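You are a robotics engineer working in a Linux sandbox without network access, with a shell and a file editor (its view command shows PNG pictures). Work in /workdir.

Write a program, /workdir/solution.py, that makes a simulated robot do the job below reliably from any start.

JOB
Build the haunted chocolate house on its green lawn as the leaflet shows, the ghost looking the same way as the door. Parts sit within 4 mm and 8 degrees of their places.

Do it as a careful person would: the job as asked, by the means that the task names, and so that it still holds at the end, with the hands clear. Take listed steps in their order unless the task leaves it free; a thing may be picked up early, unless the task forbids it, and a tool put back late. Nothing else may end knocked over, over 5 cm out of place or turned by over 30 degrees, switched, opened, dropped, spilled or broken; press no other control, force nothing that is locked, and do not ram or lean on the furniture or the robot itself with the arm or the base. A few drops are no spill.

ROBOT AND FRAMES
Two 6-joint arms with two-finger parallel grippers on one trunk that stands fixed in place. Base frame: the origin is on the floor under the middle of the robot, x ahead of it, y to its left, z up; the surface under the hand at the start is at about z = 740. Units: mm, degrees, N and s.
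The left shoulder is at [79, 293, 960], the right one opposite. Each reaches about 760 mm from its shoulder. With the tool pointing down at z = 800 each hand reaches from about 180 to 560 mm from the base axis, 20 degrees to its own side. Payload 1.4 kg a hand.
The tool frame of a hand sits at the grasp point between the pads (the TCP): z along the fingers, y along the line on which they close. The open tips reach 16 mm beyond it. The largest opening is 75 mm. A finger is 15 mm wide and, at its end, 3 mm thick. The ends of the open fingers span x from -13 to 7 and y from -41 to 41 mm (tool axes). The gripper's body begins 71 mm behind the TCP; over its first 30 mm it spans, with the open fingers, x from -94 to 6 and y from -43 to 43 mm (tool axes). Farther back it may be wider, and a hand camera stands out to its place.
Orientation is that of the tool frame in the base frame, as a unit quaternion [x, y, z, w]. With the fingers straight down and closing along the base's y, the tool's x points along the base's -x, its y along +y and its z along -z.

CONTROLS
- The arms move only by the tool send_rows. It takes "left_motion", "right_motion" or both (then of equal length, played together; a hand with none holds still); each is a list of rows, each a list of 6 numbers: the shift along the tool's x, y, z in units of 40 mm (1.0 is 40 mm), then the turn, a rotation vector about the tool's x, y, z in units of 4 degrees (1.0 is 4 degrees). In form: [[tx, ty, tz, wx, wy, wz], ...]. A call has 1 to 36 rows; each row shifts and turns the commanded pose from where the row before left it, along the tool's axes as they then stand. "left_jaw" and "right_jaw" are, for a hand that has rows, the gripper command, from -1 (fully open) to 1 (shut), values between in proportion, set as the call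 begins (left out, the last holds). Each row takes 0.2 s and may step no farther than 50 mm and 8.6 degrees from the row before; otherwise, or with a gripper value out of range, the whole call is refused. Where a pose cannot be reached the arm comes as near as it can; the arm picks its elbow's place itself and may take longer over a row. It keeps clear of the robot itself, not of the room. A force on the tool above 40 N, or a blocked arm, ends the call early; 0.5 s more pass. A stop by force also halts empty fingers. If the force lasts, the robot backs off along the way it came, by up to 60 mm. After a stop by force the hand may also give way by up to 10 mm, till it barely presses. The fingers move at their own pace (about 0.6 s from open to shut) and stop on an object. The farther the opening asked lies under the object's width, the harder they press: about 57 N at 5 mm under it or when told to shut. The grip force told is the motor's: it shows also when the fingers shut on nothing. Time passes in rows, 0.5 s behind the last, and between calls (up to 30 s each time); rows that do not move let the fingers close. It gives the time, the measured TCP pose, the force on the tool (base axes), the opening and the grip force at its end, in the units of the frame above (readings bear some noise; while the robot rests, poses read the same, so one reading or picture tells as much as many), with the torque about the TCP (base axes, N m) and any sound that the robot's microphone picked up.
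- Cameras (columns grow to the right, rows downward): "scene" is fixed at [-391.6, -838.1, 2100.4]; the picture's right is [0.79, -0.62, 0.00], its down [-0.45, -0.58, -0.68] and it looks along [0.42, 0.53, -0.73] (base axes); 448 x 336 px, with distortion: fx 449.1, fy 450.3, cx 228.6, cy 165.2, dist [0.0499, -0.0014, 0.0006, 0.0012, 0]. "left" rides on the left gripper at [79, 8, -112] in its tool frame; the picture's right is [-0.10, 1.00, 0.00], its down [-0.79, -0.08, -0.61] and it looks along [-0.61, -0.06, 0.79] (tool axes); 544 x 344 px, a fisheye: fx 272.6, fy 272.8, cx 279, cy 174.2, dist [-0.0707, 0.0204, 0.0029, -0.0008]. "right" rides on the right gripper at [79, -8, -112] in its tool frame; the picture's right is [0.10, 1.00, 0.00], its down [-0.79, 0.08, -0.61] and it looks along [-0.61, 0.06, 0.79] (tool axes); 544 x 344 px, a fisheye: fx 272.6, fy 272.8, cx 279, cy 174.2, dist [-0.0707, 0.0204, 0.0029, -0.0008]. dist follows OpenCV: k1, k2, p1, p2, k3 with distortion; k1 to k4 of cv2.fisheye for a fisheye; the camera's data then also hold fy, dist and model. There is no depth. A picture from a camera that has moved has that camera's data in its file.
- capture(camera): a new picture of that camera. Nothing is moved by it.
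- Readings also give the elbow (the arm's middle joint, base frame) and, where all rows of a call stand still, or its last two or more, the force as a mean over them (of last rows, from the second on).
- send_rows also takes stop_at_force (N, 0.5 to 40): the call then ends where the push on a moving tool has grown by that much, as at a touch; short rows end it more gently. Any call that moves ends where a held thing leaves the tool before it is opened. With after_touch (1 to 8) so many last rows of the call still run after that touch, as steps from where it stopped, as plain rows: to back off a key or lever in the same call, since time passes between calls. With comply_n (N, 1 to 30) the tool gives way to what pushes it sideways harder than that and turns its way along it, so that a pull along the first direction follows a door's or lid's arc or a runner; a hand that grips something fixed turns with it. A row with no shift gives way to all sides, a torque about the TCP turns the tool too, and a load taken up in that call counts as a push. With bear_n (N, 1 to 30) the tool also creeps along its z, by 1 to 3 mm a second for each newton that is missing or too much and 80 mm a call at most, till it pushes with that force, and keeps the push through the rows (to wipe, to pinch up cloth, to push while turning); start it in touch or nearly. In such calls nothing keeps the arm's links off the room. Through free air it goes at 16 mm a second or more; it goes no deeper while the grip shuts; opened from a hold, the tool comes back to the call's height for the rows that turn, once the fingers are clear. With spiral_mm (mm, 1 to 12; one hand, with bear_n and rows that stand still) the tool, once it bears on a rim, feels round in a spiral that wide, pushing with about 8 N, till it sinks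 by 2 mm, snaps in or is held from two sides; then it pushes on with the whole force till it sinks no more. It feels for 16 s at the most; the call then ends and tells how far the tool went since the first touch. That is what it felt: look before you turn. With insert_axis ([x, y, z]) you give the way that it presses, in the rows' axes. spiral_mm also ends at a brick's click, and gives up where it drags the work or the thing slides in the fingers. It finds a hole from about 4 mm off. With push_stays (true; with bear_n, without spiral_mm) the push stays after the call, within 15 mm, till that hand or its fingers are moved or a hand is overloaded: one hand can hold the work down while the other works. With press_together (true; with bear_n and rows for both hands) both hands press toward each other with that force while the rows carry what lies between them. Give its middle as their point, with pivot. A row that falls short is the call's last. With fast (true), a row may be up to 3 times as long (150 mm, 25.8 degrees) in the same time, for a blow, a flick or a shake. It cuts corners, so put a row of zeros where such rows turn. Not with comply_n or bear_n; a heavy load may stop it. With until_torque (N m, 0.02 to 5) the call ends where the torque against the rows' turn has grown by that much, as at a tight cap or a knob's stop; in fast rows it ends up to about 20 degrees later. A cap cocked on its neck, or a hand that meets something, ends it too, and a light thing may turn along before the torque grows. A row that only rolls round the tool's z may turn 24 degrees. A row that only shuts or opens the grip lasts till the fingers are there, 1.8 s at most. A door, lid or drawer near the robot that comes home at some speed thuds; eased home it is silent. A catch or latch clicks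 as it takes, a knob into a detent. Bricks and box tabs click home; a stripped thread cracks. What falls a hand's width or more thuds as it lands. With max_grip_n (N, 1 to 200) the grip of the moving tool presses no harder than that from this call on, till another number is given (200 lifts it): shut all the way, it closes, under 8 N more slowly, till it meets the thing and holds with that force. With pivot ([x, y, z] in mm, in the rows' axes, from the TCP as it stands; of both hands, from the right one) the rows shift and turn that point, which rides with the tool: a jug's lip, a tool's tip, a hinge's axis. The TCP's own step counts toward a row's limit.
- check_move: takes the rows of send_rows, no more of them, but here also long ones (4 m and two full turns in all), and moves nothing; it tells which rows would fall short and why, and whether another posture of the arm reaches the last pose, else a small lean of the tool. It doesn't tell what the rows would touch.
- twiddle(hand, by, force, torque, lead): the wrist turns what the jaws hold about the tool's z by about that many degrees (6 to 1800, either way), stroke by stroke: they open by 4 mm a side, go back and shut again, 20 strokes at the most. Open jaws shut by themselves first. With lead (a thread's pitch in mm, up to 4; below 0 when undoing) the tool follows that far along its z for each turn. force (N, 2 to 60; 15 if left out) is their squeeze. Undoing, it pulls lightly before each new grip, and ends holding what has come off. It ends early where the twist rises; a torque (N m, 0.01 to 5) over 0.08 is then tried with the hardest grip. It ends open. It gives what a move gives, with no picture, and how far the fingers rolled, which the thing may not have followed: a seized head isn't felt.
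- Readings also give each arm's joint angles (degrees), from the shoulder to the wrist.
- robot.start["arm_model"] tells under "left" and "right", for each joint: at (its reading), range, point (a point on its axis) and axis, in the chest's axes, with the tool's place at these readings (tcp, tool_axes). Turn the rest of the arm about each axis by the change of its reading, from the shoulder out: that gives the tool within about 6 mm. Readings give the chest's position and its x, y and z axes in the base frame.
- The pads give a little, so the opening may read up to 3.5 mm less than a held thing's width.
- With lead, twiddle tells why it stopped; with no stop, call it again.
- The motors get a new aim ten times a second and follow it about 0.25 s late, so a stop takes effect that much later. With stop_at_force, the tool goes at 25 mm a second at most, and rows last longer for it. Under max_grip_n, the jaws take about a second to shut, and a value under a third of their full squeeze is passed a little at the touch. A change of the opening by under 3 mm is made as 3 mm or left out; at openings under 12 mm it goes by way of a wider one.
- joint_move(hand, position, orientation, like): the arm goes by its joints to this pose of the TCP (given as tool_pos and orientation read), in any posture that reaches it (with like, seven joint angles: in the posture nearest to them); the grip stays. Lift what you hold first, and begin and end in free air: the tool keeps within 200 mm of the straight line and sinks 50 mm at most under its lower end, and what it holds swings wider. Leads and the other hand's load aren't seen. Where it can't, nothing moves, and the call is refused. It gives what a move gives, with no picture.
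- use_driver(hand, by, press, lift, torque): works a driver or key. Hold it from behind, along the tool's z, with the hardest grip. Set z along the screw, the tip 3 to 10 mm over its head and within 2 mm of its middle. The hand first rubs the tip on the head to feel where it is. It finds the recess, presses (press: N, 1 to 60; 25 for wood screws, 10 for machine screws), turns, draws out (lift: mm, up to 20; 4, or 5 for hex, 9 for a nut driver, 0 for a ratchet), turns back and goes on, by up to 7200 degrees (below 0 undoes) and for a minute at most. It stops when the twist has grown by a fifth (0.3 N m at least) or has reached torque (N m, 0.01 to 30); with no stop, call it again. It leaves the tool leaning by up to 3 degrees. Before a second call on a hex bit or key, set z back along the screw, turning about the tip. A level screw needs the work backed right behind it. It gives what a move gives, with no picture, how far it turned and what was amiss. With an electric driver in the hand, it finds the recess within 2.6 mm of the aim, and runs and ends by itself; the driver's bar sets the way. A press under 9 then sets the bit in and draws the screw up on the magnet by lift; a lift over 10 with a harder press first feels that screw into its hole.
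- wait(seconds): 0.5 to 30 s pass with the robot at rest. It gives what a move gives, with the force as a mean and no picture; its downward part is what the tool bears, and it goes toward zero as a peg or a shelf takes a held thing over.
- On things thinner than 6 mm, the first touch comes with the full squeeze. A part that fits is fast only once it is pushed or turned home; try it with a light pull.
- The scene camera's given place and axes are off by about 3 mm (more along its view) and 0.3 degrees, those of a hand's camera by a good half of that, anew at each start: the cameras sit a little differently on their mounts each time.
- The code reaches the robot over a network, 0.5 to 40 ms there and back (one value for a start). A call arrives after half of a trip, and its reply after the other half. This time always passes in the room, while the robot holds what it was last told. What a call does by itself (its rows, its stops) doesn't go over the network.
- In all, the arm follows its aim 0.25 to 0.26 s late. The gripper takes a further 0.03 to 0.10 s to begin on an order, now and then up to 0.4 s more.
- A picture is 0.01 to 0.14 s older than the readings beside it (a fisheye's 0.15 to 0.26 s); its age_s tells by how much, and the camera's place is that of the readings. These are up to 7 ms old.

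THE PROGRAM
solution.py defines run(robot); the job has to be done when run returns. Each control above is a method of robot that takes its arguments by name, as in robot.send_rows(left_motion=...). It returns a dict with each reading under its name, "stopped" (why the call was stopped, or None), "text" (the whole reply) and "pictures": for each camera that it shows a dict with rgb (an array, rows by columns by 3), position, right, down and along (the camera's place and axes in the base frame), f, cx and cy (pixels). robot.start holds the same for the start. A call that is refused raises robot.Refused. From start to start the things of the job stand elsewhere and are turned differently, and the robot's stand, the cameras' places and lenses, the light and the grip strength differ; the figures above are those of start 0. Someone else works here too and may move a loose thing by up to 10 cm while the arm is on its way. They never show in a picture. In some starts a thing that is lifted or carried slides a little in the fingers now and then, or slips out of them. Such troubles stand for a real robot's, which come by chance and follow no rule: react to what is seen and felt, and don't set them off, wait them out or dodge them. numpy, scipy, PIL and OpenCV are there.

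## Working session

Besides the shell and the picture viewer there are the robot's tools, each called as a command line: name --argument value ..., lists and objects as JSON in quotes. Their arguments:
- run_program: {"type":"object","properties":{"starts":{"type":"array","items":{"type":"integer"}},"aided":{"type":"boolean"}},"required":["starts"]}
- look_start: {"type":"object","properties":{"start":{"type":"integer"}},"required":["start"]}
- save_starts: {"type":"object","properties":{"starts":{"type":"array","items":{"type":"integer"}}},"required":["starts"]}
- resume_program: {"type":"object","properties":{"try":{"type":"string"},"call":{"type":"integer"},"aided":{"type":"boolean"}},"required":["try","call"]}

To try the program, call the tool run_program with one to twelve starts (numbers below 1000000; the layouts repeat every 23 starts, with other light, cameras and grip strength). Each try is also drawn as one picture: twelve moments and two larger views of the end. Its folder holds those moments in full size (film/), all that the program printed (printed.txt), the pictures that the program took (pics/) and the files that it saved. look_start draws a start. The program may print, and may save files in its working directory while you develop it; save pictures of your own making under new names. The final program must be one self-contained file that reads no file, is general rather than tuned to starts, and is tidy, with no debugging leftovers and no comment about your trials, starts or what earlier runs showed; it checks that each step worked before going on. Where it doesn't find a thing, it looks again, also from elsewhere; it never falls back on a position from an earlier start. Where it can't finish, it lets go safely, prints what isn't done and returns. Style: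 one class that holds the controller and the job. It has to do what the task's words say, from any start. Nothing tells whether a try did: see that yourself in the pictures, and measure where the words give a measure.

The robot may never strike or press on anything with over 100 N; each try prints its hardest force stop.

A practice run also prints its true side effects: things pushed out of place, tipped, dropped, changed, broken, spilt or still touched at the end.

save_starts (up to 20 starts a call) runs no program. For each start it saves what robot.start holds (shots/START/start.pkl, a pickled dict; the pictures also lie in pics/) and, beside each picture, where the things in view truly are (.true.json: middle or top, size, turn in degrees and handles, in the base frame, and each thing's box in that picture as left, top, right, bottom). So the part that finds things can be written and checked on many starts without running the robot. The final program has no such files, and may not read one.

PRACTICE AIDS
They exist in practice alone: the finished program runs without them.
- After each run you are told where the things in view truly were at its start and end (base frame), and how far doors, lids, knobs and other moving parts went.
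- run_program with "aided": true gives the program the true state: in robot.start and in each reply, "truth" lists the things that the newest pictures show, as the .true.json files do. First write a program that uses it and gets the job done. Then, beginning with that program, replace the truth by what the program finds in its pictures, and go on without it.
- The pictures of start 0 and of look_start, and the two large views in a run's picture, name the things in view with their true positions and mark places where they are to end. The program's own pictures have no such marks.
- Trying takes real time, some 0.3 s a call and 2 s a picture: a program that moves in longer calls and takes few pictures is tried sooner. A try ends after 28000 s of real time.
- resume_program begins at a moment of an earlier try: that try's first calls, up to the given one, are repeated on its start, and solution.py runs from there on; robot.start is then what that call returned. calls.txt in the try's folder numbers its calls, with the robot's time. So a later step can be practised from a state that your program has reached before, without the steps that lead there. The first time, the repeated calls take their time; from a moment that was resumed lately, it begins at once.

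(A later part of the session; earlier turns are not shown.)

```bash
cd /workdir && tail -c +16001 src/p4.py
```

```text
ding(arm)
        return seat

    def site(self, base, seat):
        """The pose of a seat in the room, as long as its base shows where it should."""
        if base and self.root(base).missed:
            raise RuntimeError('the lawn is not where it was')
        return self.place(base) @ seat

    def insert(self, arm, base, seat):
        """Dips one end of the tab or peg into its hole, leads it to the hole's side, rights it and lets it down."""
        thing = arm.held
        (choices, lean), depth = foot_ends(thing.kind, np.linalg.inv(thing.pose)), FOOT[thing.kind][1]

        def ends(end, steps):
            """Poses of the foot's low end for steps: along and across the hole, height over its rim, lean."""
            return np.array([self.site(base, seat) @ end @ shift(along, across, depth + height) @ turn(Y, tilt)
                             for along, across, height, tilt in steps])

        def postures(end, steps):
            return self.joints_for(arm, ends(end, steps) @ np.linalg.inv(thing.pose @ end))

        def press(steps, home=()):
            """Goes through steps of the low end, then of the whole part from its seat. Returns the part's pose from there."""
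            poses = [self.site(base, seat) @ as_pose(step) @ np.linalg.inv(thing.pose) for step in home]
            rows = [*(postures(end, steps) if steps else ()), *(self.joints_for(arm, pose) for pose in poses)]
            self.play(arm, rows + rows[-1:], pressing=True)
            self.loosen(arm.tool, spread(*JOLT / 2))
            self.nudged(base)
            self.look_holding(arm)
            return between(self.site(base, seat), self.place(thing))

        down, aside, jams = np.array([0, 0, -1, 0, 0, 0]), 0.0, np.zeros(2)
        for _ in range(5):
            rooms = self.dip_room(arm, thing, self.site(base, seat), self.present_grasp(arm))
            if rooms.max() < -1:
                break
            choice = np.argmax(rooms.clip(max=6) + rooms / 100 - jams)
            end = choices[choice]
            self.lead(arm, lambda: ends(end, [(-2.5, aside, 4, lean)])[0], (1.5, 0.8, 1.8), end)
            pose = press([(-2.5, aside + wag, height, lean) for wag, height in DIP_STEPS])
            _, across, height = between(end, pose @ end)[:3, 3] - [0, 0, depth]
            if height < -2:
                pose = press([(along, aside, -4, lean) for along in (-1, 0.5, 2, 3)]
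                             + [(3, aside, -4, tilt) for tilt in np.linspace(lean, 0, 5)[1:]]
                             + [(2, aside, -6, 0), (1, aside, -8, 0)], [0 * down, 3 * down])
                for push in (4, 7, 10):
                    if 0.8 < pose[2, 3] < depth - 3 * (push > 4):
                        pose = press([], WIGGLE + push * down)
                if pose[2, 3] < 2.5:
                    return
                jams[choice] += 1
            else:
                aside = np.clip(aside - 0.5 * across, -1.5, 1.5)
            self.relax(arm)
            self.slide(arm, shift(z=np.clip(depth + 8 - pose[2, 3], 8, 18)) @ self.place(arm.tool), 0.15)
            self.nudged(base)
            self.look_holding(arm)
        raise RuntimeError(f'the {thing.kind} did not go in')

    def set_down(self, arm, base, seat):
        """Lowers the held thing onto the table or, the roof, onto the gables."""
        for height, tolerance in ((RISE, 4), (4, 0.8 if base else 4)):
            self.lead(arm, lambda: shift(z=height) @ self.site(base, seat), (max(tolerance, 1.5), tolerance, 2.5))
        self.slide(arm, shift(z=-2) @ self.site(base, seat) @ np.linalg.inv(arm.held.pose), 0.1, pressing=True)

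    def let_go(self, arm, base=None, seat=None):
        thing = arm.held
        gap, _ = self.opening(arm, thing, self.place(thing), self.present_grasp(arm))
        self.attempt(self.relax, arm)
        self.attempt(self.play, arm, [self.posture(arm)], gap, True)
        if not arm.held:
            return
        self.hand_over(thing, base)
        arm.held = None
        if thing.kind in FOOT and base:
            turned = as_step(between(seat, thing.pose))[5] * (thing.kind in ROUND)
            self.reset(thing, base, seat @ turn(Z, turned), spread(0.4, 0.4, 0.8, 2, 0.7, 0.5))
        elif base:
            self.reset(thing, base, seat @ shift(y=between(seat, thing.pose)[1, 3]), spread(0.6, 1.5, 0.5, 0.4, 1, 0.4))
        elif self.upright(thing):
            self.suppose(thing, on_table(thing.pose), 3.0)
        else:
            self.loosen(thing, self.slack(thing))
        self.leave(arm)
        if base:
            self.inspect([thing], self.watcher and self.look(self.watcher))
        else:
            self.look(arm)

    # ------------------------------------------------------------ the job

    @staticmethod
    def alike(thing, pose):
        """All poses in which a thing looks as it does in this one."""
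        step = {'door gable': 360, 'ghost': 360}.get(thing.kind, 15 if thing.kind in ROUND else 180)
        return pose @ turn(Z, np.arange(0, 360, step))

    def seats(self, part):
        """All poses on its base in which a part stands right."""
        facing = FACINGS[part.face.argmax()] if part.kind == 'ghost' else 0
        return self.alike(part, shift(*part.spot[:3]) @ turn(Z, part.spot[3] - facing))

    def seated(self, part):
        for seat in self.seats(part) if part.parent is part.base else ():
            miss = between(seat, part.pose)
            turned = as_step(miss)[3:] * [1, 1, part.kind not in ROUND or part.kind == 'ghost']
            if length(apply(miss, part.shape.middle) - part.shape.middle)[0] < 3.2 and length(turned) < 5.5:
                return True
        return False

    def stands(self, thing):
        """Poses on the table with free room for a thing and the fingers."""
        headings = range(0, {'ghost': 360, 'door gable': 360}.get(thing.kind, 1 if thing.kind in ROUND else 180), 30)
        poses = np.array([shift(x, y, TABLE) @ turn(Z, heading)
                          for x in range(240, 601, 40) for y in range(-400, 481, 40) for heading in headings])
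        return poses[self.table_room(thing, poses, (1, 0.7, 0.35)) > 30]

    def hand_on(self, thing, goals):
        """Sets a thing down on the table where a hand can take it on to one of its goals."""
        stands, costs = self.stands(thing), [grasp.cost for grasp in thing.grasps]
        resting = self.strain(thing, stands)
        ranks = sum((resting + self.strain(thing, [pose], extra)).min(1)
                    for pose, extra in ((self.place(thing), costs), (goals[0], self.grasp_costs(thing, goals[0]))))
        for stand in stands[np.argsort(ranks)[:12]]:
            plan = self.plan(thing, [stand], goals, 6) and self.plan(thing, [self.place(thing)], self.alike(thing, stand))
            if plan:
                self.take(plan)
                return self.put(plan.arm, None, self.alike(thing, stand))
        raise RuntimeError(f'no hand can bring the {thing.kind} to its place')

    def put(self, arm, base, seats):
        """Puts the held thing on one of these seats; failing that upright on the table, or there as it hangs."""
        thing, seat = arm.held, self.carry(arm, base, seats)
        hanging = DOWN @ thing.pose
        low = apply(hanging, thing.shape.corners)[:, 2].min()
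        for attitude in np.eye(4), shift(*-apply(hanging, thing.shape.middle)[0, :2], -low) @ hanging:
            if seat is None:
                base, stands = None, self.alike(thing, self.stands(thing)[:, None]).reshape(-1, 4, 4) @ attitude
                rooms = joint_room(self.joints_for(arm, stands @ np.linalg.inv(thing.pose)))
                seat = self.carry(arm, None, stands[np.argsort(-rooms)[:60:2]])
        if seat is not None:
            (self.insert if base and thing.kind in FOOT else self.set_down)(arm, base, seat)
            self.let_go(arm, base, seat)
        elif not self.pass_over(arm):
            raise RuntimeError(f'there is no place for the {thing.kind}')

    def drag(self, tray, path):
        """Slides a tray along as much of a path as one hand can, by the web between two holes. Returns whether it did."""
        for count in sorted({int(np.ceil(share * len(path))) for share in (1, 0.8, 0.6, 0.45, 0.3)} - {1}, reverse=True):
            plan = self.plan(tray, path[:count - 1], path[count - 1:count], 5)
            if plan:
                arm = plan.arm
                self.take(plan)
                if tray is self.block:
                    self.mind_block()
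                tools = path[:count] @ np.linalg.inv(tray.pose)
                tools[:, 2, 3] = self.place(arm.tool)[2, 3] + 1
                postures = np.vstack([self.posture(arm), self.joints_for(arm, tools[1:])])
                try:
                    self.play(arm, self.paced(arm, postures, 0.3), pressing=True)
                finally:
                    if arm.held:
                        self.let_go(arm)
                return True
        return False

    def shift_lawn(self):
        """Drags the lawn if the steps left are much easier elsewhere. Returns whether it did."""
        blocks = np.array([shift(-pull) @ self.block.pose for pull in (0, 50, 100)])

        def cost_at(lawns):
            apart = [distances([(self.block.shape, block)], apply(lawns, rim(self.lawn.shape) + [0, 0, 9])).min(1) for block in blocks]
            return (self.effort(lawns, blocks) + [0, DRAG_COST, DRAG_COST + 0.5] + HOPELESS * (np.transpose(apart) < [0, 12, 12])).min(1)

        return self.drag(self.lawn, self.drag_path(self.lawn, cost_at))

    def mind_block(self):
        """Notes where the block stands before the hands first move it."""
        if self.block_home is None:
            self.block_home = self.place(self.block)

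    def draw_block_near(self):
        """Drags the block to where the gables are within reach. Returns whether it did."""
        return self.drag(self.block, self.drag_path(self.block, lambda blocks: self.effort([self.lawn.pose], blocks)[0]))

    def put_block_back(self):
        """Drags the block back if it stands far from where it stood. Returns whether it did."""
        def away(poses):
            return length(apply(poses, rim(self.block.shape)) - apply(self.block_home, rim(self.block.shape))).mean(-1)

        return (self.block_home is not None and away(self.block.pose) > 30
                and self.drag(self.block, self.drag_path(self.block, lambda blocks: away(blocks) / 4)))

    def pass_on(self, arm):
        """Goes on with a part that a hand still holds. One that the other hand keeps missing is laid back."""
        part = arm.held
        if part.misses >= 2 and part.origin:
            self.put(arm, None, [self.place(part.origin[0]) @ part.origin[1]])
        elif not (arm.grasp.pinch and self.pass_over(arm)):
            unsure = part.kind == 'ghost' and part.face.max() < 0.5
            self.put(arm, part.base, [] if unsure else self.seats(part))

    def recover(self, part, plan):
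        """Picks up a fallen part, by the given plan if there is no pinch, or else pushes it into the open."""
        plan = self.rescue(part) or plan
        if plan:
            self.take(plan)
            part.face = np.zeros(len(FACINGS))
            return
        plan = self.freeing(part)
        if not plan:
            part.misses += 1
            raise RuntimeError(f'no hand can pick up the {part.kind}')
        self.shove(plan)

    def advance(self, part):
        """Does the next move that brings a part nearer to its place."""
        arm = self.holder()
        for thing in (self.lawn,) if arm else (self.lawn, part if self.astray(part) else self.root(part)):
            if (thing.pose is None or thing.missed or self.astray(thing)) and not self.find(thing):
                part.attempts += 5
                raise RuntimeError(f'the {thing.kind} is not to be seen')
        if arm:
            return self.pass_on(arm)
        for thing in self.things:
            if thing.parent is None and thing.missed:
                self.find(thing)
        for cover in self.parts:
            if cover.kind == COVERS.get(part.kind) and cover.parent is cover.base and part.parent is part.base:
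                return self.hand_on(cover, self.place(cover.base) @ self.seats(cover))
        upright = self.upright(part)
        if upright and (len(self.family(self.lawn)) == 1 and self.shift_lawn() or 'gable' not in part.kind and self.put_block_back()):
            return
        if part.kind == 'ghost' and upright:
            self.find_face(part)
        goals = self.place(part.base) @ self.seats(part)
        plan = (upright or part.kind != 'ghost') and self.plan(part, [self.place(part)], goals)
        if plan and (upright or plan.cost < 14):
            self.take(plan)
            self.put(plan.arm, part.base, self.seats(part))
        elif not upright:
            self.recover(part, plan)
        elif not (part.parent is self.block and self.draw_block_near() or part.kind not in LOOSE and self.shift_lawn()):
            self.hand_on(part, goals)

    def parts_left(self):
        return [part for part in self.parts if not self.seated(part)]

    def check_house(self):
        """Measures the finished house anew: every part, and the way that the ghost looks."""
        ghost = next(part for part in self.parts if part.kind == 'ghost')
        for part in self.parts:
            self.loosen(part, self.slack(part) / 25)
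        self.inspect(self.parts)
        if ghost.parent is ghost.base:
            ghost.face *= 0.3 / max(ghost.face.max(), 0.3)
            self.find_face(ghost)

    def attempt(self, action, *arguments):
        """Does something that may go wrong; then the hands stop pressing. Returns whether it went well."""
        try:
            action(*arguments)
            return True
        except (RuntimeError, ValueError, self.robot.Refused) as trouble:
            print('Trouble:', trouble)
        for arm in self.arms.values():
            if length(between(arm.command, self.read_tool(arm.hand))[:3, 3]) > 6 and action != self.relax:
                self.attempt(self.relax, arm)
        return False

    def clear_hands(self):
        """Sets down what the hands still hold and takes them out of the way."""
        for arm in self.arms.values():
            if arm.held:
                self.put(arm, None, [])
        for arm in sorted(self.arms.values(), key=lambda arm: arm is not self.watcher):
            self.park(arm)

    def build(self):
        self.attempt(self.survey)
        for _ in range(3):
            while self.parts_left() and self.parts_left()[0].attempts < ATTEMPTS:
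                part = self.parts_left()[0]
                part.attempts += 1
                self.attempt(self.advance, part)
            if self.parts_left() or self.attempt(self.check_house) and not self.parts_left():
                break
        any(self.attempt(self.clear_hands) for _ in range(3))
        if self.parts_left():
            print('Not done:', ', '.join(part.kind for part in self.parts_left()))


def run(robot):
    Builder(robot).build()
```

```bash
cd /workdir && export OMP_NUM_THREADS=1 OPENBLAS_NUM_THREADS=1; cat wb.py; cat rs.py | head -30; cat pt.py; cat ptall.sh; ls runs | tail -15
```

```text
# why no plan: wb.py RUN:N
from rs import *
import collections
def why(b,arm,thing,pose,grasp,placing):
    tool=pose@grasp.pose;m=joint_room(b.joints_for(arm,tool))
    m2=joint_room(b.joints_for(arm,shift(z=2*RISE)@tool))
    if not min(m,m2)>3: return 'reach',min(m,m2)
    gap,room=b.opening(arm,thing,pose,grasp)
    if room<1.5: return 'room',room
    d=b.dip_room(arm,thing,pose,grasp).max() if placing and thing.kind in FOOT else FAR
    if d<2.5: return 'dip',d
    return ('ok' if b.berth(arm,thing,pose,grasp,placing) else 'way'),min(m,m2)
def lean(g): return round(np.degrees(np.arccos(-g.pose[2,2]))*np.sign(g.pose[2,0]))
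if __name__=='__main__':
  for spec in sys.argv[1:]:
    run,n=spec.split(':');b=loadck(run,n,'advance');part=b.parts_left()[0];goals=b.place(part.base)@b.seats(part)
    print(spec,part.kind,as_step(b.place(part)),as_step(goals[0]))
    for arm in b.arms.values():
        C=collections.defaultdict(list);S=collections.Counter()
        for g in part.grasps:
            s=why(b,arm,part,b.place(part),g,False)[0];S[s]+=1
            for goal in goals:
                w,v=why(b,arm,part,goal,g,True)
                if w!='reach' or v>-3: C[w].append((round(float(v),1),g.point[2],g.width,lean(g),s))
        print(arm.hand,dict(S))
        for w in C: print('   ',w,len(C[w]),sorted(set(C[w]),reverse=True)[:6])
# why no rescue: rs.py RUN:N ...
from lk import *
Dev.say=lambda *a:None
def loadck(run,n,tag):
    b=Dev(Proxy(type('S',(),dict(start=pickle.load(open('shots/19/start.pkl','rb')),Refused=ValueError))));b.resume(f'runs/{run}/ck{int(n):03d}_{tag}.pkl');b.checkpoint=lambda t:None
    return b
if __name__=='__main__':
  for spec in sys.argv[1:]:
    run,n=spec.split(':');b=loadck(run,n,'rescue')
    part=[p for p in b.parts if p.parent is None and p.pose is not None and not b.upright(p)][-1];pose=part.pose
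    P=b.pinches(part);out=[]
    for a in b.arms.values():
        reach=[p for p in P if joint_room(b.joints_for(a, np.array([shift(z=z) for z in (0, 2 * RISE)]) @ pose @ p.pose)).min()>3]
        room=[b.opening(a,part,pose,p)[1] for p in reach]
        ok=[p for p in reach if b.berth(a,part,pose,p,False)]
        out+=[a.hand,len(reach),'room %.1f'%max(room,default=-9),len(ok)]
    near=sorted((round(float(distances([o],apply(pose,SKINS[part.kind])).min())),next((t.kind for t in b.things if t.shape is o[0]),'space')) for o in b.obstacles(part))[:3]
    t=time.time();f=b.freeing(part);print('   shove',f and (f.arm.hand,f.push,f.start[:3,3],f.start[:3,2],f.way),'%.1fs'%(time.time()-t))
    t=time.time();plan=Builder.rescue(b,part)
    print(spec,part.kind,apply(pose,part.shape.middle)[0],pose[:3,1].round(2),pose[:3,2].round(2),'low %.1f'%apply(pose,part.shape.corners)[:,2].min(),len(P),out,near,plan and round(plan.cost,1),'%.1fs'%(time.time()-t))
# planning-only test with a kinematic fake robot and true poses
import pickle,sys,time,os
for f in ('p1','p2','p3','p4'):
    src=(src if f!='p1' else '')+open(f'src/{f}.py').read()
open('/tmp/sol_pt.py','w').write(src); exec(compile(src,'/tmp/sol_pt.py','exec'))
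from truth import truth
np.set_printoptions(precision=1,suppress=True,linewidth=200)
NAMES={'chocolate lawn':'lawn','slotted block':'block','purple roof':'roof','round tower':'tower','purple spire':'spire','chocolate ghost':'ghost','chocolate pumpkin':'pumpkin','leaflet':'leaflet'}
def tpose(t): return shift(t['centre'][0],t['centre'][1],t['foot_top_z'][0])@turn(Z,t['yaw'])
EDGE=[180,280,180,280,180,280,230,280,230,180,180,330,180,330,280,180,280,280,230,230,180,330,180]
class Fake:
    Refused=ValueError
    def __init__(s,st):
        s.start=pickle.load(open(f'shots/{st}/start.pkl','rb'));s.d=dict(s.start);s.t=0;s.calls=0;s.d['stopped']=None;s.d['text']=''
        s.T={}
        for h in SIDE:
            s.T[h]=shift(*s.d[h+'_tool_pos']);s.T[h][:3,:3]=Rotation.from_quat(s.d[h+'_orientation']).as_matrix()
    def send_rows(s,**k):
        s.calls+=1
        for h in SIDE:
            if h+'_motion' not in k: continue
            for r in k[h+'_motion']:
                r=np.array(r)*ROW
                assert length(r[:3])<50 and length(r[3:])<8.6,r
                s.T[h]=s.T[h]@as_pose(r);s.t+=.2
                q=arm_joints(h,s.T[h])
                if not joint_room(q)>-2: print('   BAD',h,q)
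            s.t+=.5
            s.d[h+'_tool_pos']=s.T[h][:3,3];s.d[h+'_orientation']=Rotation.from_matrix(s.T[h][:3,:3]).as_quat()
            if h+'_jaw' in k: s.d[h+'_finger_gap']=s.width-.5 if k[h+'_jaw']>.99 else (1-k[h+'_jaw'])*37.5
        return dict(s.d)
class B(Builder):
    pics=0
    def look(s,arm,trusting=False):
        if not s.resting: s.robot.t+=.5;s.resting=True
        s.pics+=1
        return 1
    def track(s,view,th): th.shown,th.support=50,.9
    def find_face(s,g): g.face[90]=5
    def try_fit(s,*a): return .9
    def find_edge(s,views): s.edge=EDGE[s.st]+4
    def watch(s,arm,goal,ways):
        super().watch(arm,goal,ways)
        if s.watcher:
            d = s.place(s.watcher.camera)[:3, 3] - apply(goal, arm.held.shape.middle)[0]
            s.w.append('%s%.0f/%.1f'%(arm.held.kind[:2],length(d),abs(unit(d) @ (goal @ np.linalg.inv(arm.held.pose))[:3, 1])))
        else: s.w.append(arm.held.kind[:2]+'NONE')
    def make_view(s,*a): return 1
    def calibrate(s,*a): pass
    def seek(s,th,views):
        T=[t for t in s.T if NAMES.get(t['name'])==th.kind]
        if T: s.reset(th,None,tpose(T[0]),spread(1,1,1,1,1,1))
        elif th.kind=='block': s.reset(th,None,shift(505,455,740)@turn(Z,-100),spread(1,1,1,1,1,1))
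        elif th.kind=='leaflet': s.reset(th,None,shift(EDGE[s.st]+590,s.lawn.pose[1,3]-35,740)@turn(Z,-92),spread(1,1,1,1,1,1))
        th.face[90]=5
        return True
    def suppose(s,th,*a):
        f=th.face;super().suppose(th,*a);th.face=f
    def take(s,plan):
        s.last=plan.thing;s.robot.width=plan.grasp.width;g=plan.grasp.pose
        lean=np.degrees(np.arccos(-g[2,2]))*np.sign(g[2,0])
        s.o.append('%s:%s%+.0f%s/%.0f c%.1f'%(plan.thing.kind[:4],plan.arm.hand[0],lean,'E' if plan.grasp.width==72 else '',plan.gap-plan.grasp.width,plan.cost))
        super().take(plan)
    def play(s,arm,postures,gap=None,pressing=False,**k):
        P=np.array(postures)
        for th in s.parts:
            if th.parent is th.base and not s.in_hand(th) and th.kind in ('roof','door gable','tombstone','pumpkin','tower') and th is not s.last:
                c=s.clearance(arm,P,max(arm.gap,gap or 0) if len(P)==1 else arm.gap,[(th.shape,s.place(th))])
                tools=s.tool_at(arm,P);pts=apply(tools,HAND[:,:3]+HAND[:,4:]*[0,(max(arm.gap,gap or 0) if len(P)==1 else arm.gap)/2,0])
                c=(distances([(th.shape,s.place(th))],pts)-HAND[:,3]).min()
                key=s.last.kind[:3]+'>'+th.kind[:3]
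                if c<6 and key!='spi>tow': s.c[key]=min(s.c.get(key,9),c)
        if os.environ.get('V'): print('play',arm.hand,len(P),P[-1],joint_room(P).min())
        return super().play(arm,postures,gap,pressing,**k)
    def attempt(s,action,*a):
        def logged(*a):
            try: action(*a)
            except Exception:
                if os.environ.get('V'): import traceback;traceback.print_exc(file=sys.stdout);sys.exit()
                raise
        return super().attempt(action if action==s.relax else logged,*a)
    def drag(s,tray,path):
        if len(path)>1:
            d=(path[-1]-path[0])[:2,3];s.o.append('DRAG %s%s'%(tray.kind,np.r_[d,as_step(between(path[0],path[-1]))[5]].round()))
        done=super().drag(tray,path)
        if len(path)>1 and not done: s.o.append('FAILED')
        return done
if __name__=='__main__':
  for st in map(int,sys.argv[1:]):
    r=Fake(st);b=B(r);b.T=truth(st);b.o=[];b.w=[];b.c={};b.last=None;b.st=st;t0=time.time()
    if os.environ.get('NOISE'):
        rng=np.random.default_rng(st+int(os.environ['NOISE']))
        for a in b.arms.values(): a.offsets=rng.normal(0,2,6);a.base.pose=as_pose(rng.normal(0,1,6)*[7,5,5,.3,.3,.3])
    b.build()
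    print(st,'sim %.0f s, %d calls, %d pics, cpu %.0f'%(r.t,r.calls,b.pics,time.time()-t0),' '.join(o for o in b.o if not (o[4]==':' and float(o.split('c')[-1])<5.2 and o[:4] not in ('tomb','roof'))),'takes',sum(o[4]==':' for o in b.o),'|',*['%s%.0f'%kv for kv in b.c.items()],'|',*b.w,flush=True)
#!/bin/bash
export OMP_NUM_THREADS=1 OPENBLAS_NUM_THREADS=1
mkdir -p /tmp/pt; echo $@ | tr ' ' '\n' | xargs -P 2 -I{} sh -c 'timeout 250 python3 pt.py {} > /tmp/pt/{}.txt 2>&1 || echo {} TIMEOUT/ERR >> /tmp/pt/{}.txt'
for s in $@; do uniq -c /tmp/pt/$s.txt | tail -12 | cut -c6-; done
026_start7
026_start8
026_start9
027_start35
027_start36
027_start37
027_start38
027_start39
027_start40
027_start41
027_start43
027_start44
027_start45
027_start46
027_start88
```

```bash
cd /workdir && cat src/dev.py
```

```text
# ================================================================ development add-on
import pickle, time, traceback, os
np.set_printoptions(precision=1, suppress=True, linewidth=200)


_print = print
def print(*a, **k):
    if LOG: 
        with open('log.txt', 'a') as f: _print(*a, file=f)
    else: _print(*a, **k)
LOG = False


class Proxy:
    def __init__(s, robot, n=0):
        s.r, s.start, s.Refused, s.n, s.log, s.truth = robot, robot.start, robot.Refused, n, [], None

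    def __getattr__(s, name):
        def call(**k):
            reply = getattr(s.r, name)(**k)
            s.n += 1
            s.truth = reply.get('truth', s.truth)
            s.log.append((s.n, name, k, {a: b for a, b in reply.items() if a != 'pictures'}))
            return reply
        return call


def draw(view, scale=2):
    im = cv2.resize((255 * (view.rgb[:, :, ::-1] / 255.) ** .75).astype(np.uint8), None, fx=scale, fy=scale, interpolation=cv2.INTER_CUBIC)
    for line, m, q, left in getattr(view, 'fits', []):
        for u, n, mm, qq, l in zip(line.pixels, line.normals, m, q, left):
            p = ((u + (mm - l) * n + .5) * scale - .5)
            c = (0, 255, 0) if qq > .12 and abs(l) < 1 else (0, 255, 255) if qq > .12 else (0, 0, 255)
            cv2.circle(im, (int(round(p[0] * 4)), int(round(p[1] * 4))), 4, c, -1, cv2.LINE_AA, 2)
    return im


class Dev(Builder):
    def say(s, *a):
        print('[%d %.1f]' % (s.robot.n, s.reply['t']), *a, flush=True)

    def checkpoint(s, tag):
        state = {k: v for k, v in vars(s).items() if k not in ('robot', 'reply')}
        state['reply'] = {k: v for k, v in s.reply.items() if k != 'pictures'}
        shapes = [t.shape for t in s.things]
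        for t in s.things: t.shape = None
        pickle.dump(state, open('ck%03d_%s.pkl' % (s.robot.n, tag), 'wb'))
        for t, shape in zip(s.things, shapes): t.shape = shape

    def resume(s, path):
        vars(s).update(pickle.load(open(path, 'rb')))
        for t in s.things:
            t.shape = MODELS[t.kind]
            for k, v in dict(dropped=None, origin=None, misses=0).items(): vars(t).setdefault(k, v)
            if len(t.face) != len(FACINGS): t.face = t.face.repeat(2)
        s.robot.n = int(os.path.basename(path)[2:].split('_')[0])

    def survey(s):
        if s.lawn.pose is None:
            super().survey()
            s.say('EDGE %.0f' % s.edge)
            s.checkpoint('survey')

    def play(s, arm, postures, gap=None, pressing=False, **options):
        try:
            lag = super().play(arm, postures, gap, pressing, **options)
        except RuntimeError:
            s.say('STOP', arm.hand, s.reply[arm.hand + '_contact_force'], s.reply[arm.hand + '_joint angles'], str(s.reply.get('stopped'))[:200])
            raise
        h = arm.hand
        s.say('  play', h[0], len(postures), 'gap %.1f' % arm.gap, 'lag', s.read_tool(h)[:3, :3] @ lag[:3], lag[3:], 'F', s.reply[h + '_contact_force'],
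              [l for l in s.reply['text'].split('\n') if 'sound' in l.lower() or 'short' in l.lower() or 'heard' in l.lower()] or '')
        return lag

    def make_view(s, arm, picture):
        if s.robot.n: s.checkpoint('look')
        return super().make_view(arm, picture)

    def look(s, arm, trusting=False):
        t = time.time()
        view = super().look(arm, trusting)
        cv2.imwrite('ov%03d.jpg' % s.robot.n, draw(view))
        s.say('  look', arm.hand[0], ' '.join('%s%s:%.0f/%d' % ('!' * bool(th.missed), th.kind[:4], 100 * th.support, th.shown) for th in s.things if th.shown and th.kind not in ('leaflet', 'fingertips')), '%.1fs' % (time.time() - t))
        for hand in s.arms.values():
            th = hand.held
            if th:
                ok = getattr(s, 'aim', None) and s.known(s.aim[0])
                s.say('    in hand', as_step(th.pose @ hand.grasp.pose), *(['to seat', as_step(between(s.place(s.aim[0]) @ s.aim[1], s.place(th)))] if ok else []))
        return view

    def seek(s, thing, views):
        t, s.trusts = time.time(), []
        found = super().seek(thing, views)
        s.say('seek', thing.kind, ' '.join('%.2f' % v for v in s.trusts), found and as_step(thing.pose), '%.1fs' % (time.time() - t))
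        return found

    def confirm(s, thing, views):
        support = super().confirm(thing, views)
        if len(views) > 1 or thing.dropped is None: s.trusts.append(support)
        return support

    def rescue(s, thing):
        t = time.time()
        s.checkpoint('rescue')
        plan = super().rescue(thing)
        s.say('RESCUE', thing.kind, plan and plan.cost, '%.1fs' % (time.time() - t))
        return plan

    def shove(s, plan):
        s.say('SHOVE', plan.thing.kind, plan.arm.hand, plan.push, as_step(plan.start))
        return super().shove(plan)

    def find(s, thing):
        s.say('FIND', thing.kind, thing.missed, thing.misses, thing.dropped)
        return super().find(thing)

    def lies_shown(s, thing, views):
        out = super().lies_shown(thing, views)
        s.scores = [g[0] for g in out]
        s.say('  colours', thing.kind, '%.2f' % s.scores[0], apply(out[0][1], thing.shape.middle)[0])
        return out

    def seek_fallen(s, thing, views):
        t, s.trusts = time.time(), []
        found = super().seek_fallen(thing, views)
        s.say('seek fallen', thing.kind, ' '.join('%.2f' % v for v in s.scores), '|', ' '.join('%.2f' % v for v in s.trusts),
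              found and (apply(thing.pose, thing.shape.middle)[0], 'tilt %.0f' % np.degrees(np.arccos(thing.pose[2, 2].clip(-1, 1)))), '%.1fs' % (time.time() - t),
              [(t['centre'], t['tilt']) for t in s.robot.truth or [] if thing.kind in t['name']])
        return found

    def take(s, plan):
        g = plan.grasp.pose
        s.aim = None
        s.say('TAKE', plan.thing.kind, plan.arm.hand, 'lean %.0f' % (np.degrees(np.arccos(-g[2, 2])) * np.sign(g[2, 0])), g[:3, 3], 'w', plan.grasp.width, 'gap', plan.gap, 'pinch' * plan.grasp.pinch, 'sink' * bool(plan.grasp.sink), 'over' * bool(s.holder()), 'cost %.1f' % plan.cost)
        return super().take(plan)

    def advance(s, thing):
        if len(s.parts) - len(s.parts_left()) >= getattr(s, 'until', 99): raise SystemError('enough')
        s.checkpoint('advance')
        super().advance(thing)
        if thing.parent is thing.base: s.tell_seat('PLACED', thing)

    def tell_seat(s, word, thing):
        seat = min(s.seats(thing), key=lambda seat: length(as_step(between(seat, thing.pose))[3:]))
        s.say(word, thing.kind, as_step(between(seat, thing.pose)), s.seated(thing))
        if word == 'PLACED': s.tell_truth(thing)

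    def check_house(s):
        s.checkpoint('check')
        s.say('CHECK')
        super().check_house()
        for thing in s.parts:
            if thing.parent is thing.base: s.tell_seat('  final', thing)

    def attempt(s, action, *arguments):
        def logged(*a):
            try: action(*a)
            except (ValueError, s.robot.Refused): print(traceback.format_exc()); raise
        return super().attempt(action if action == s.relax else logged, *arguments)

    def tell_truth(s, thing):
        T = s.robot.truth or []
        for lawn in [t for t in T if 'lawn' in t['name']]:
            pose = shift(*lawn['centre'][:2], TABLE) @ turn(Z, lawn['yaw'])
            for t in T:
                if thing.kind in t['name']:
                    p = apply(np.linalg.inv(pose), np.array(t['centre'], float))[0]
                    if abs(p[0]) < 150 and abs(p[1]) < 110:
                        s.say('   truth', t['name'], p, '%.1f' % ((t['yaw'] - lawn['yaw'] + 180) % 360 - 180), t['foot_top_z'])

    def drag(s, tray, path):
        if len(path) > 1:
            s.checkpoint('drag')
            s.say('DRAG', tray.kind, as_step(path[0])[[0, 1, 5]], '->', as_step(path[-1])[[0, 1, 5]], len(path))
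        done = super().drag(tray, path)
        if len(path) > 1: s.say('DRAGGED', done, as_step(tray.pose), tray.missed)
        return done

    def watch(s, arm, goal, ways):
        s.checkpoint('watch')
        t = time.time()
        super().watch(arm, goal, ways)
        if s.watcher:
            d = s.place(s.watcher.camera)[:3, 3] - apply(goal, arm.held.shape.middle)[0]
            s.say('  watch from %.0f side %.2f up %.2f' % (length(d), abs(unit(d) @ (goal @ np.linalg.inv(arm.held.pose))[:3, 1]), unit(d)[2]), '%.1fs' % (time.time() - t))
        else: s.say('NO WATCHER')

    def inspect(s, parts, view=None):
        super().inspect(parts, view)
        s.say('  inspected', ' '.join('%s%s:%.0f/%d' % ('!' * bool(th.missed), th.kind[:4], 100 * th.support, th.shown) for th in parts))

    def calibrate(s, view):
        super().calibrate(view)
        s.say('camera', view.arm.hand, (view.arm.camera.pose @ np.linalg.inv(view.arm.mount))[:3, 3], '%.2f' % s.tips.support)

    def insert(s, arm, base, seat):
        s.aim = base, seat
        s.checkpoint('insert')
        s.say('INSERT', arm.held.kind)
        return super().insert(arm, base, seat)

    def set_down(s, arm, base, seat):
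        s.aim = base, seat
        s.checkpoint('setdown')
        s.say('SET DOWN', arm.held.kind)
        return super().set_down(arm, base, seat)


def main(b):
    b.build()


def run(robot):
    global LOG
    LOG = True
    proxy = Proxy(robot)
    if len(robot.start.get('pictures') or {}) < 2:
        proxy.start = pickle.load(open('/workdir/shots/19/start.pkl', 'rb'))
    b = Dev(proxy)
    b.reply = robot.start
    t = time.time()
    try:
        main(b)
    except SystemError:
        pass
    except Exception:
        print(traceback.format_exc())
    _print('real %.0f s, cpu %.0f s, sim %.0f s, left %d' % (time.time() - t, time.process_time(), b.reply['t'], len(b.parts_left())))
    pickle.dump(b.robot.log, open('calls.pkl', 'wb'))
```

```bash
cd /workdir && export OMP_NUM_THREADS=1 OPENBLAS_NUM_THREADS=1; cat > a.py <<'E'
from wb import *
b=loadck('027_start39',619,'advance');part=b.parts_left()[0]
pose=b.place(part);print(as_step(pose),'edge',b.edge,'leaflet',b.leaflet.pose is not None and as_step(b.leaflet.pose),'lawn',as_step(b.lawn.pose))
for arm in b.arms.values():
    print(arm.hand, as_step(arm.base.pose),arm.offsets)
    for g in part.grasps:
        tool=pose@g.pose;j=b.joints_for(arm,tool);m=min(joint_room(j),joint_room(b.joints_for(arm,shift(z=2*RISE)@tool)))
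        if m>3:
            cl=sorted((round(float(b.clearance(arm,j[None],45,[o])[0])),next((t.kind for t in b.things if t.shape is o[0]),'space')) for o in b.obstacles(part))[:2]
            print('  ',lean(g),round(m),j,cl,'floor %.0f'%b.clearance(arm,j[None],45,[])[0])
E
python3 a.py; grep -n "TAKE ghost\|Trouble\|FIND\|DRAG" runs/027_start39/log.txt | head -20; cat shots/16/pics/*scene.true.json | python3 -c "
import json,sys
for t in json.load(sys.stdin): print(t if isinstance(t,str) else (t['name'],t['centre'],t['yaw']))"
```

```text
[683.1  20.8 740.7   0.   -0.    0. ] edge 285.0 leaflet [842.9 141.7 740.   -0.   -0.  -89.9] lawn [ 450.7   83.8  740.    -0.     0.  -117.9]
left [25.4 -4.6 -2.1 -0.  -1.3  0.1] [-0.3  1.5 -0.2  0.9 -0.4 -1.8]
   -72 41 [ 30.3  73.1  64.7 -28.2 118.3  12.5] [(-30, 'block'), (-30, 'door gable')] floor -30
   -64 33 [ 29.6  73.1  56.9 -11.9 115.9  16.1] [(-17, 'roof'), (-11, 'block')] floor -11
   -56 19 [ 28.7  76.8  43.1   6.5 113.   19.1] [(-2, 'roof'), (2, 'lawn')] floor 10
   -72 26 [ 33.3  79.2  49.7 -13.7 134.8  21.4] [(-30, 'block'), (-30, 'door gable')] floor -30
   -64 14 [ 32.2  81.2  38.3   5.1 130.8  27.5] [(-11, 'block'), (-11, 'door gable')] floor -11
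   -72 29 [ 15.8  78.1  52.9 -17.8  48.1 -14.6] [(-30, 'block'), (-30, 'door gable')] floor -30
   -64 19 [ 16.8  79.4  42.7   0.6  51.6 -20.4] [(-11, 'block'), (-11, 'door gable')] floor -11
   -72 42 [ 18.9  72.7  66.1 -30.1  64.9  -6.4] [(-30, 'block'), (-30, 'door gable')] floor -30
   -64 35 [ 19.5  72.6  58.5 -13.9  66.9  -9.7] [(-12, 'lawn'), (-11, 'block')] floor -11
   -56 21 [ 20.3  76.   45.2   4.4  69.3 -12.4] [(-6, 'lawn'), (0, 'moon gable')] floor 10
   -72 48 [ 22.7  70.5  71.6 -35.1  82.7  -0. ] [(-30, 'block'), (-30, 'door gable')] floor -30
   -64 41 [ 22.8  70.1  64.5 -19.6  83.2  -1. ] [(-21, 'roof'), (-12, 'lawn')] floor -11
   -56 29 [23.  72.6 52.6 -2.2 83.8 -1.8] [(-6, 'lawn'), (-6, 'roof')] floor 10
   -72 47 [ 26.6  70.6  71.2 -34.5 100.7   5.9] [(-46, 'roof'), (-30, 'block')] floor -30
   -64 40 [ 26.3  70.2  64.1 -19.   99.8   7.2] [(-21, 'roof'), (-12, 'lawn')] floor -11
   -56 28 [26.  72.8 52.1 -1.6 98.7  8.3] [(-6, 'lawn'), (-2, 'moon gable')] floor 10
right [ -7.2 -10.3  -1.4  -0.2  -0.6   0.1] [ 0.3  0.9 -0.6 -3.8 -0.   1.1]
   -72 5 [ 32.9  89.9  28.8  -3.1 121.2  11. ] [(-30, 'block'), (-30, 'door gable')] floor -30
   -72 22 [ 29.7  82.2  45.9 -15.3 104.1   4.2] [(-30, 'block'), (-30, 'door gable')] floor -30
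   -64 6 [ 29.3  86.7  29.7   4.5 102.9   6. ] [(-11, 'block'), (-11, 'door gable')] floor -11
   -72 25 [ 26.   81.1  48.6 -17.5  86.4  -1.7] [(-30, 'block'), (-30, 'door gable')] floor -30
   -64 10 [26.1 84.6 34.4  1.2 86.6 -2.2] [(-11, 'block'), (-11, 'door gable')] floor -11
   -72 17 [ 22.5  84.4  41.2 -12.3  68.8  -7.8] [(-30, 'block'), (-30, 'door gable')] floor -30
30:[26 37.0] DRAG lawn [ 485.9   46.9 -174.6] -> [ 445.9   86.9 -114.6] 7
45:[43 77.0] DRAGGED True [ 449.6   83.4  740.    -0.     0.  -117.9] False
200:[170 224.2] DRAG block [ 555.6  345.  -119.8] -> [ 475.6  365.  -129.8] 5
217:[190 253.6] DRAGGED True [ 480.9  365.5  740.    -0.    -0.  -128.2] False
389:[338 426.8] DRAG block [ 481.3  365.9 -128.4] -> [ 561.3  345.9 -118.4] 5
404:[355 452.2] DRAGGED True [ 558.   345.7  740.     0.     0.  -119.3] False
711:Trouble: no hand can bring the ghost to its place
712:Trouble: no hand can bring the ghost to its place
713:Trouble: no hand can bring the ghost to its place
714:Trouble: no hand can bring the ghost to its place
715:Trouble: no hand can bring the ghost to its place
716:Trouble: no hand can bring the ghost to its place
717:Trouble: no hand can bring the ghost to its place
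718:Trouble: no hand can bring the ghost to its place
719:Trouble: no hand can bring the ghost to its place
720:Trouble: no hand can bring the ghost to its place
721:Trouble: no hand can bring the ghost to its place
722:Trouble: no hand can bring the ghost to its place
723:Trouble: no hand can bring the ghost to its place
724:Trouble: no hand can bring the ghost to its place
time_s
things
```

```bash
cd /workdir && export OMP_NUM_THREADS=1 OPENBLAS_NUM_THREADS=1; cat truth.py; python3 - <<'E'
from truth import truth
import numpy as np
for s in range(23):
    T=truth(s);print(s,' '.join('%s(%.0f,%.0f)'%(t['name'].split()[-1][:4],*t['centre'][:2]) for t in T if any(k in t['name'] for k in('lawn','block','roof','tower','spire','ghost','pumpkin'))))
E
grep -n "seek" runs/027_start39/log.txt | head; python3 pt.py 16
```

```text
import json,glob,pickle
def truth(s):
    out=[]
    for c in ('scene','left','right'):
        for t in json.load(open(f'shots/{s}/pics/000_{c}.true.json'))['things']:
            if not any(o['name']==t['name'] and o['centre']==t['centre'] for o in out): out.append(t)
    return out
if __name__=='__main__':
  names=set()
  for s in range(23):
    T=truth(s)
    d=pickle.load(open(f'shots/{s}/start.pkl','rb'))
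    l=f'{s:2d} '
    for n in ('chocolate lawn','slotted block','purple roof','round tower','purple spire','chocolate ghost','chocolate pumpkin'):
        t=[t for t in T if t['name']==n]
        l+= n.split()[1][:4]+(' %4d %4d %4d | '%(*t[0]['centre'][:2],t[0]['yaw']) if t else ' -- | ')
    print(l, T[0]['foot_top_z'], d['left_tool_pos'],d['right_tool_pos'])
    for t in T: names.add((t['name'],tuple(t['size']),tuple(t['foot_top_z'])))
  for n in sorted(names): print(n)
0 lawn(433,119) roof(495,-170) towe(276,-230) spir(487,-298) ghos(315,-90) pump(599,-119) bloc(411,413)
1 lawn(509,31) roof(641,-258) towe(438,-219) spir(476,-368) ghos(618,-398) pump(373,-308) bloc(560,291)
2 lawn(461,221) roof(448,-196) towe(544,9) spir(284,-206) ghos(323,-12) pump(256,294) bloc(444,469)
3 lawn(436,110) roof(646,-33) towe(351,-203) spir(638,110) ghos(450,-334) pump(543,-275) bloc(471,386)
4 lawn(413,122) roof(446,-252) towe(374,-127) spir(259,11) ghos(211,226) pump(287,-85) bloc(408,395)
5 lawn(551,160) roof(581,-30) towe(361,-51) spir(358,-157) ghos(511,-162) pump(409,333)
6 lawn(504,167) roof(612,-106) towe(383,-208) spir(297,-2) ghos(412,-41) pump(299,-108) bloc(458,460)
7 lawn(524,207) roof(619,-49) towe(480,-112) spir(566,-317) ghos(432,12) pump(423,-295) bloc(473,420)
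8 lawn(497,182) roof(489,-72) towe(624,-36) spir(351,-70) ghos(346,-230) pump(506,-198) bloc(479,469)
9 lawn(418,98) roof(472,-254) towe(342,-177) spir(453,-91) ghos(267,-49) pump(535,-89) bloc(440,348)
10 lawn(404,48) roof(525,-323) towe(302,-203) spir(252,-362) ghos(398,-160) pump(342,-373) bloc(346,340)
11 lawn(541,132) roof(607,-231) towe(500,-407) spir(472,-150) ghos(407,-258) pump(398,-74) bloc(566,409)
12 lawn(432,210) roof(561,-23) towe(548,-180) spir(383,-167) ghos(351,6) pump(408,-80) bloc(451,513)
13 lawn(563,252) roof(621,-31) towe(555,-276) spir(410,-57) ghos(458,-184) pump(391,46) bloc(546,477)
14 lawn(497,115) roof(518,-165) towe(513,-376) spir(373,-95) ghos(339,-2) pump(400,-180) bloc(487,390)
15 lawn(428,184) roof(499,-105) towe(329,20) spir(653,-178) ghos(377,-102) pump(266,-78) bloc(398,431)
16 lawn(485,50) roof(620,-168) towe(440,-162) spir(415,-317) ghos(681,23) pump(525,-291) bloc(556,347)
17 lawn(563,106) roof(728,-306) towe(476,-163) spir(352,8) ghos(393,-191) pump(407,-64) bloc(489,310)
18 lawn(418,149) roof(557,-290) towe(406,-285) spir(570,-135) ghos(294,-27) pump(296,-102) bloc(483,391)
19 lawn(455,56) roof(494,-213) towe(311,-317) spir(276,-82) ghos(383,-358) pump(292,45) bloc(445,288)
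20 lawn(449,64) roof(475,-253) towe(327,-362) spir(385,-111) ghos(288,-115) pump(238,121) bloc(418,332)
21 lawn(544,170) roof(618,-101) towe(397,-365) spir(479,-142) ghos(527,23) pump(700,-259) bloc(512,403)
22 lawn(476,77) roof(500,-211) towe(377,-242) spir(258,-60) ghos(290,274) pump(247,14) bloc(339,393)
21:[26 37.0] seek lawn 0.85 0.85 0.47 [ 487.1   45.8  740.    -0.    -0.  -174.3] 8.1s
22:[26 37.0] seek block 0.58 0.27 0.42 0.51 0.54 0.43 0.84 0.84 0.84 [ 556.3  344.4  740.    -0.     0.  -119.8] 16.6s
23:[26 37.0] seek roof 0.93 0.93 0.27 [ 621.4 -170.4  740.     0.     0.    81.4] 3.8s
24:[26 37.0] seek tower 0.80 [ 442.4 -164.7  740.     0.     0.     0. ] 1.2s
25:[26 37.0] seek spire 0.92 [ 416.  -321.4  740.     0.     0.    -0. ] 1.1s
26:[26 37.0] seek ghost 0.81 [683.3  19.5 740.   -0.    0.    0. ] 1.3s
27:[26 37.0] seek pumpkin 0.83 [ 527.4 -294.9  740.    -0.    -0.     0. ] 1.2s
28:[26 37.0] seek leaflet 0.85 0.85 0.70 [842.9 141.7 740.   -0.   -0.  -89.9] 1.8s
16 sim 612 s, 228 calls, 169 pics, cpu 20 DRAG lawn[-40.  40.  60.] lawn:r-8/17 c6.6 side:l-8/24 c6.4 side:l-16/24 c6.5 DRAG block[-120.   20.   -0.] bloc:l-8/5 c7.5 moon:l-16/24 c6.2 moon:r-40/24 c7.8 door:l-16/24 c6.6 DRAG block[ 80. -20.   0.] bloc:l-8/5 c7.5 DRAG block[40.  0.  0.] bloc:l-8/5 c7.6 roof:r-40/24 c9.5 towe:r-16/24 c6.1 spir:r-24/24 c10.5 tomb:l-56/24 c9.5 tomb:l+8/24 c8.2 pump:r+16/24 c7.4 ghos:r-56/24 c10.1 ghos:r+16/24 c6.9 takes 17 | | si350/0.9 si280/0.9 mo440/0.9 do350/0.6 ro440/0.9 to440/0.7 sp350/0.9 to440/0.9 to440/0.4 pu350/0.9 gh350/0.9
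```

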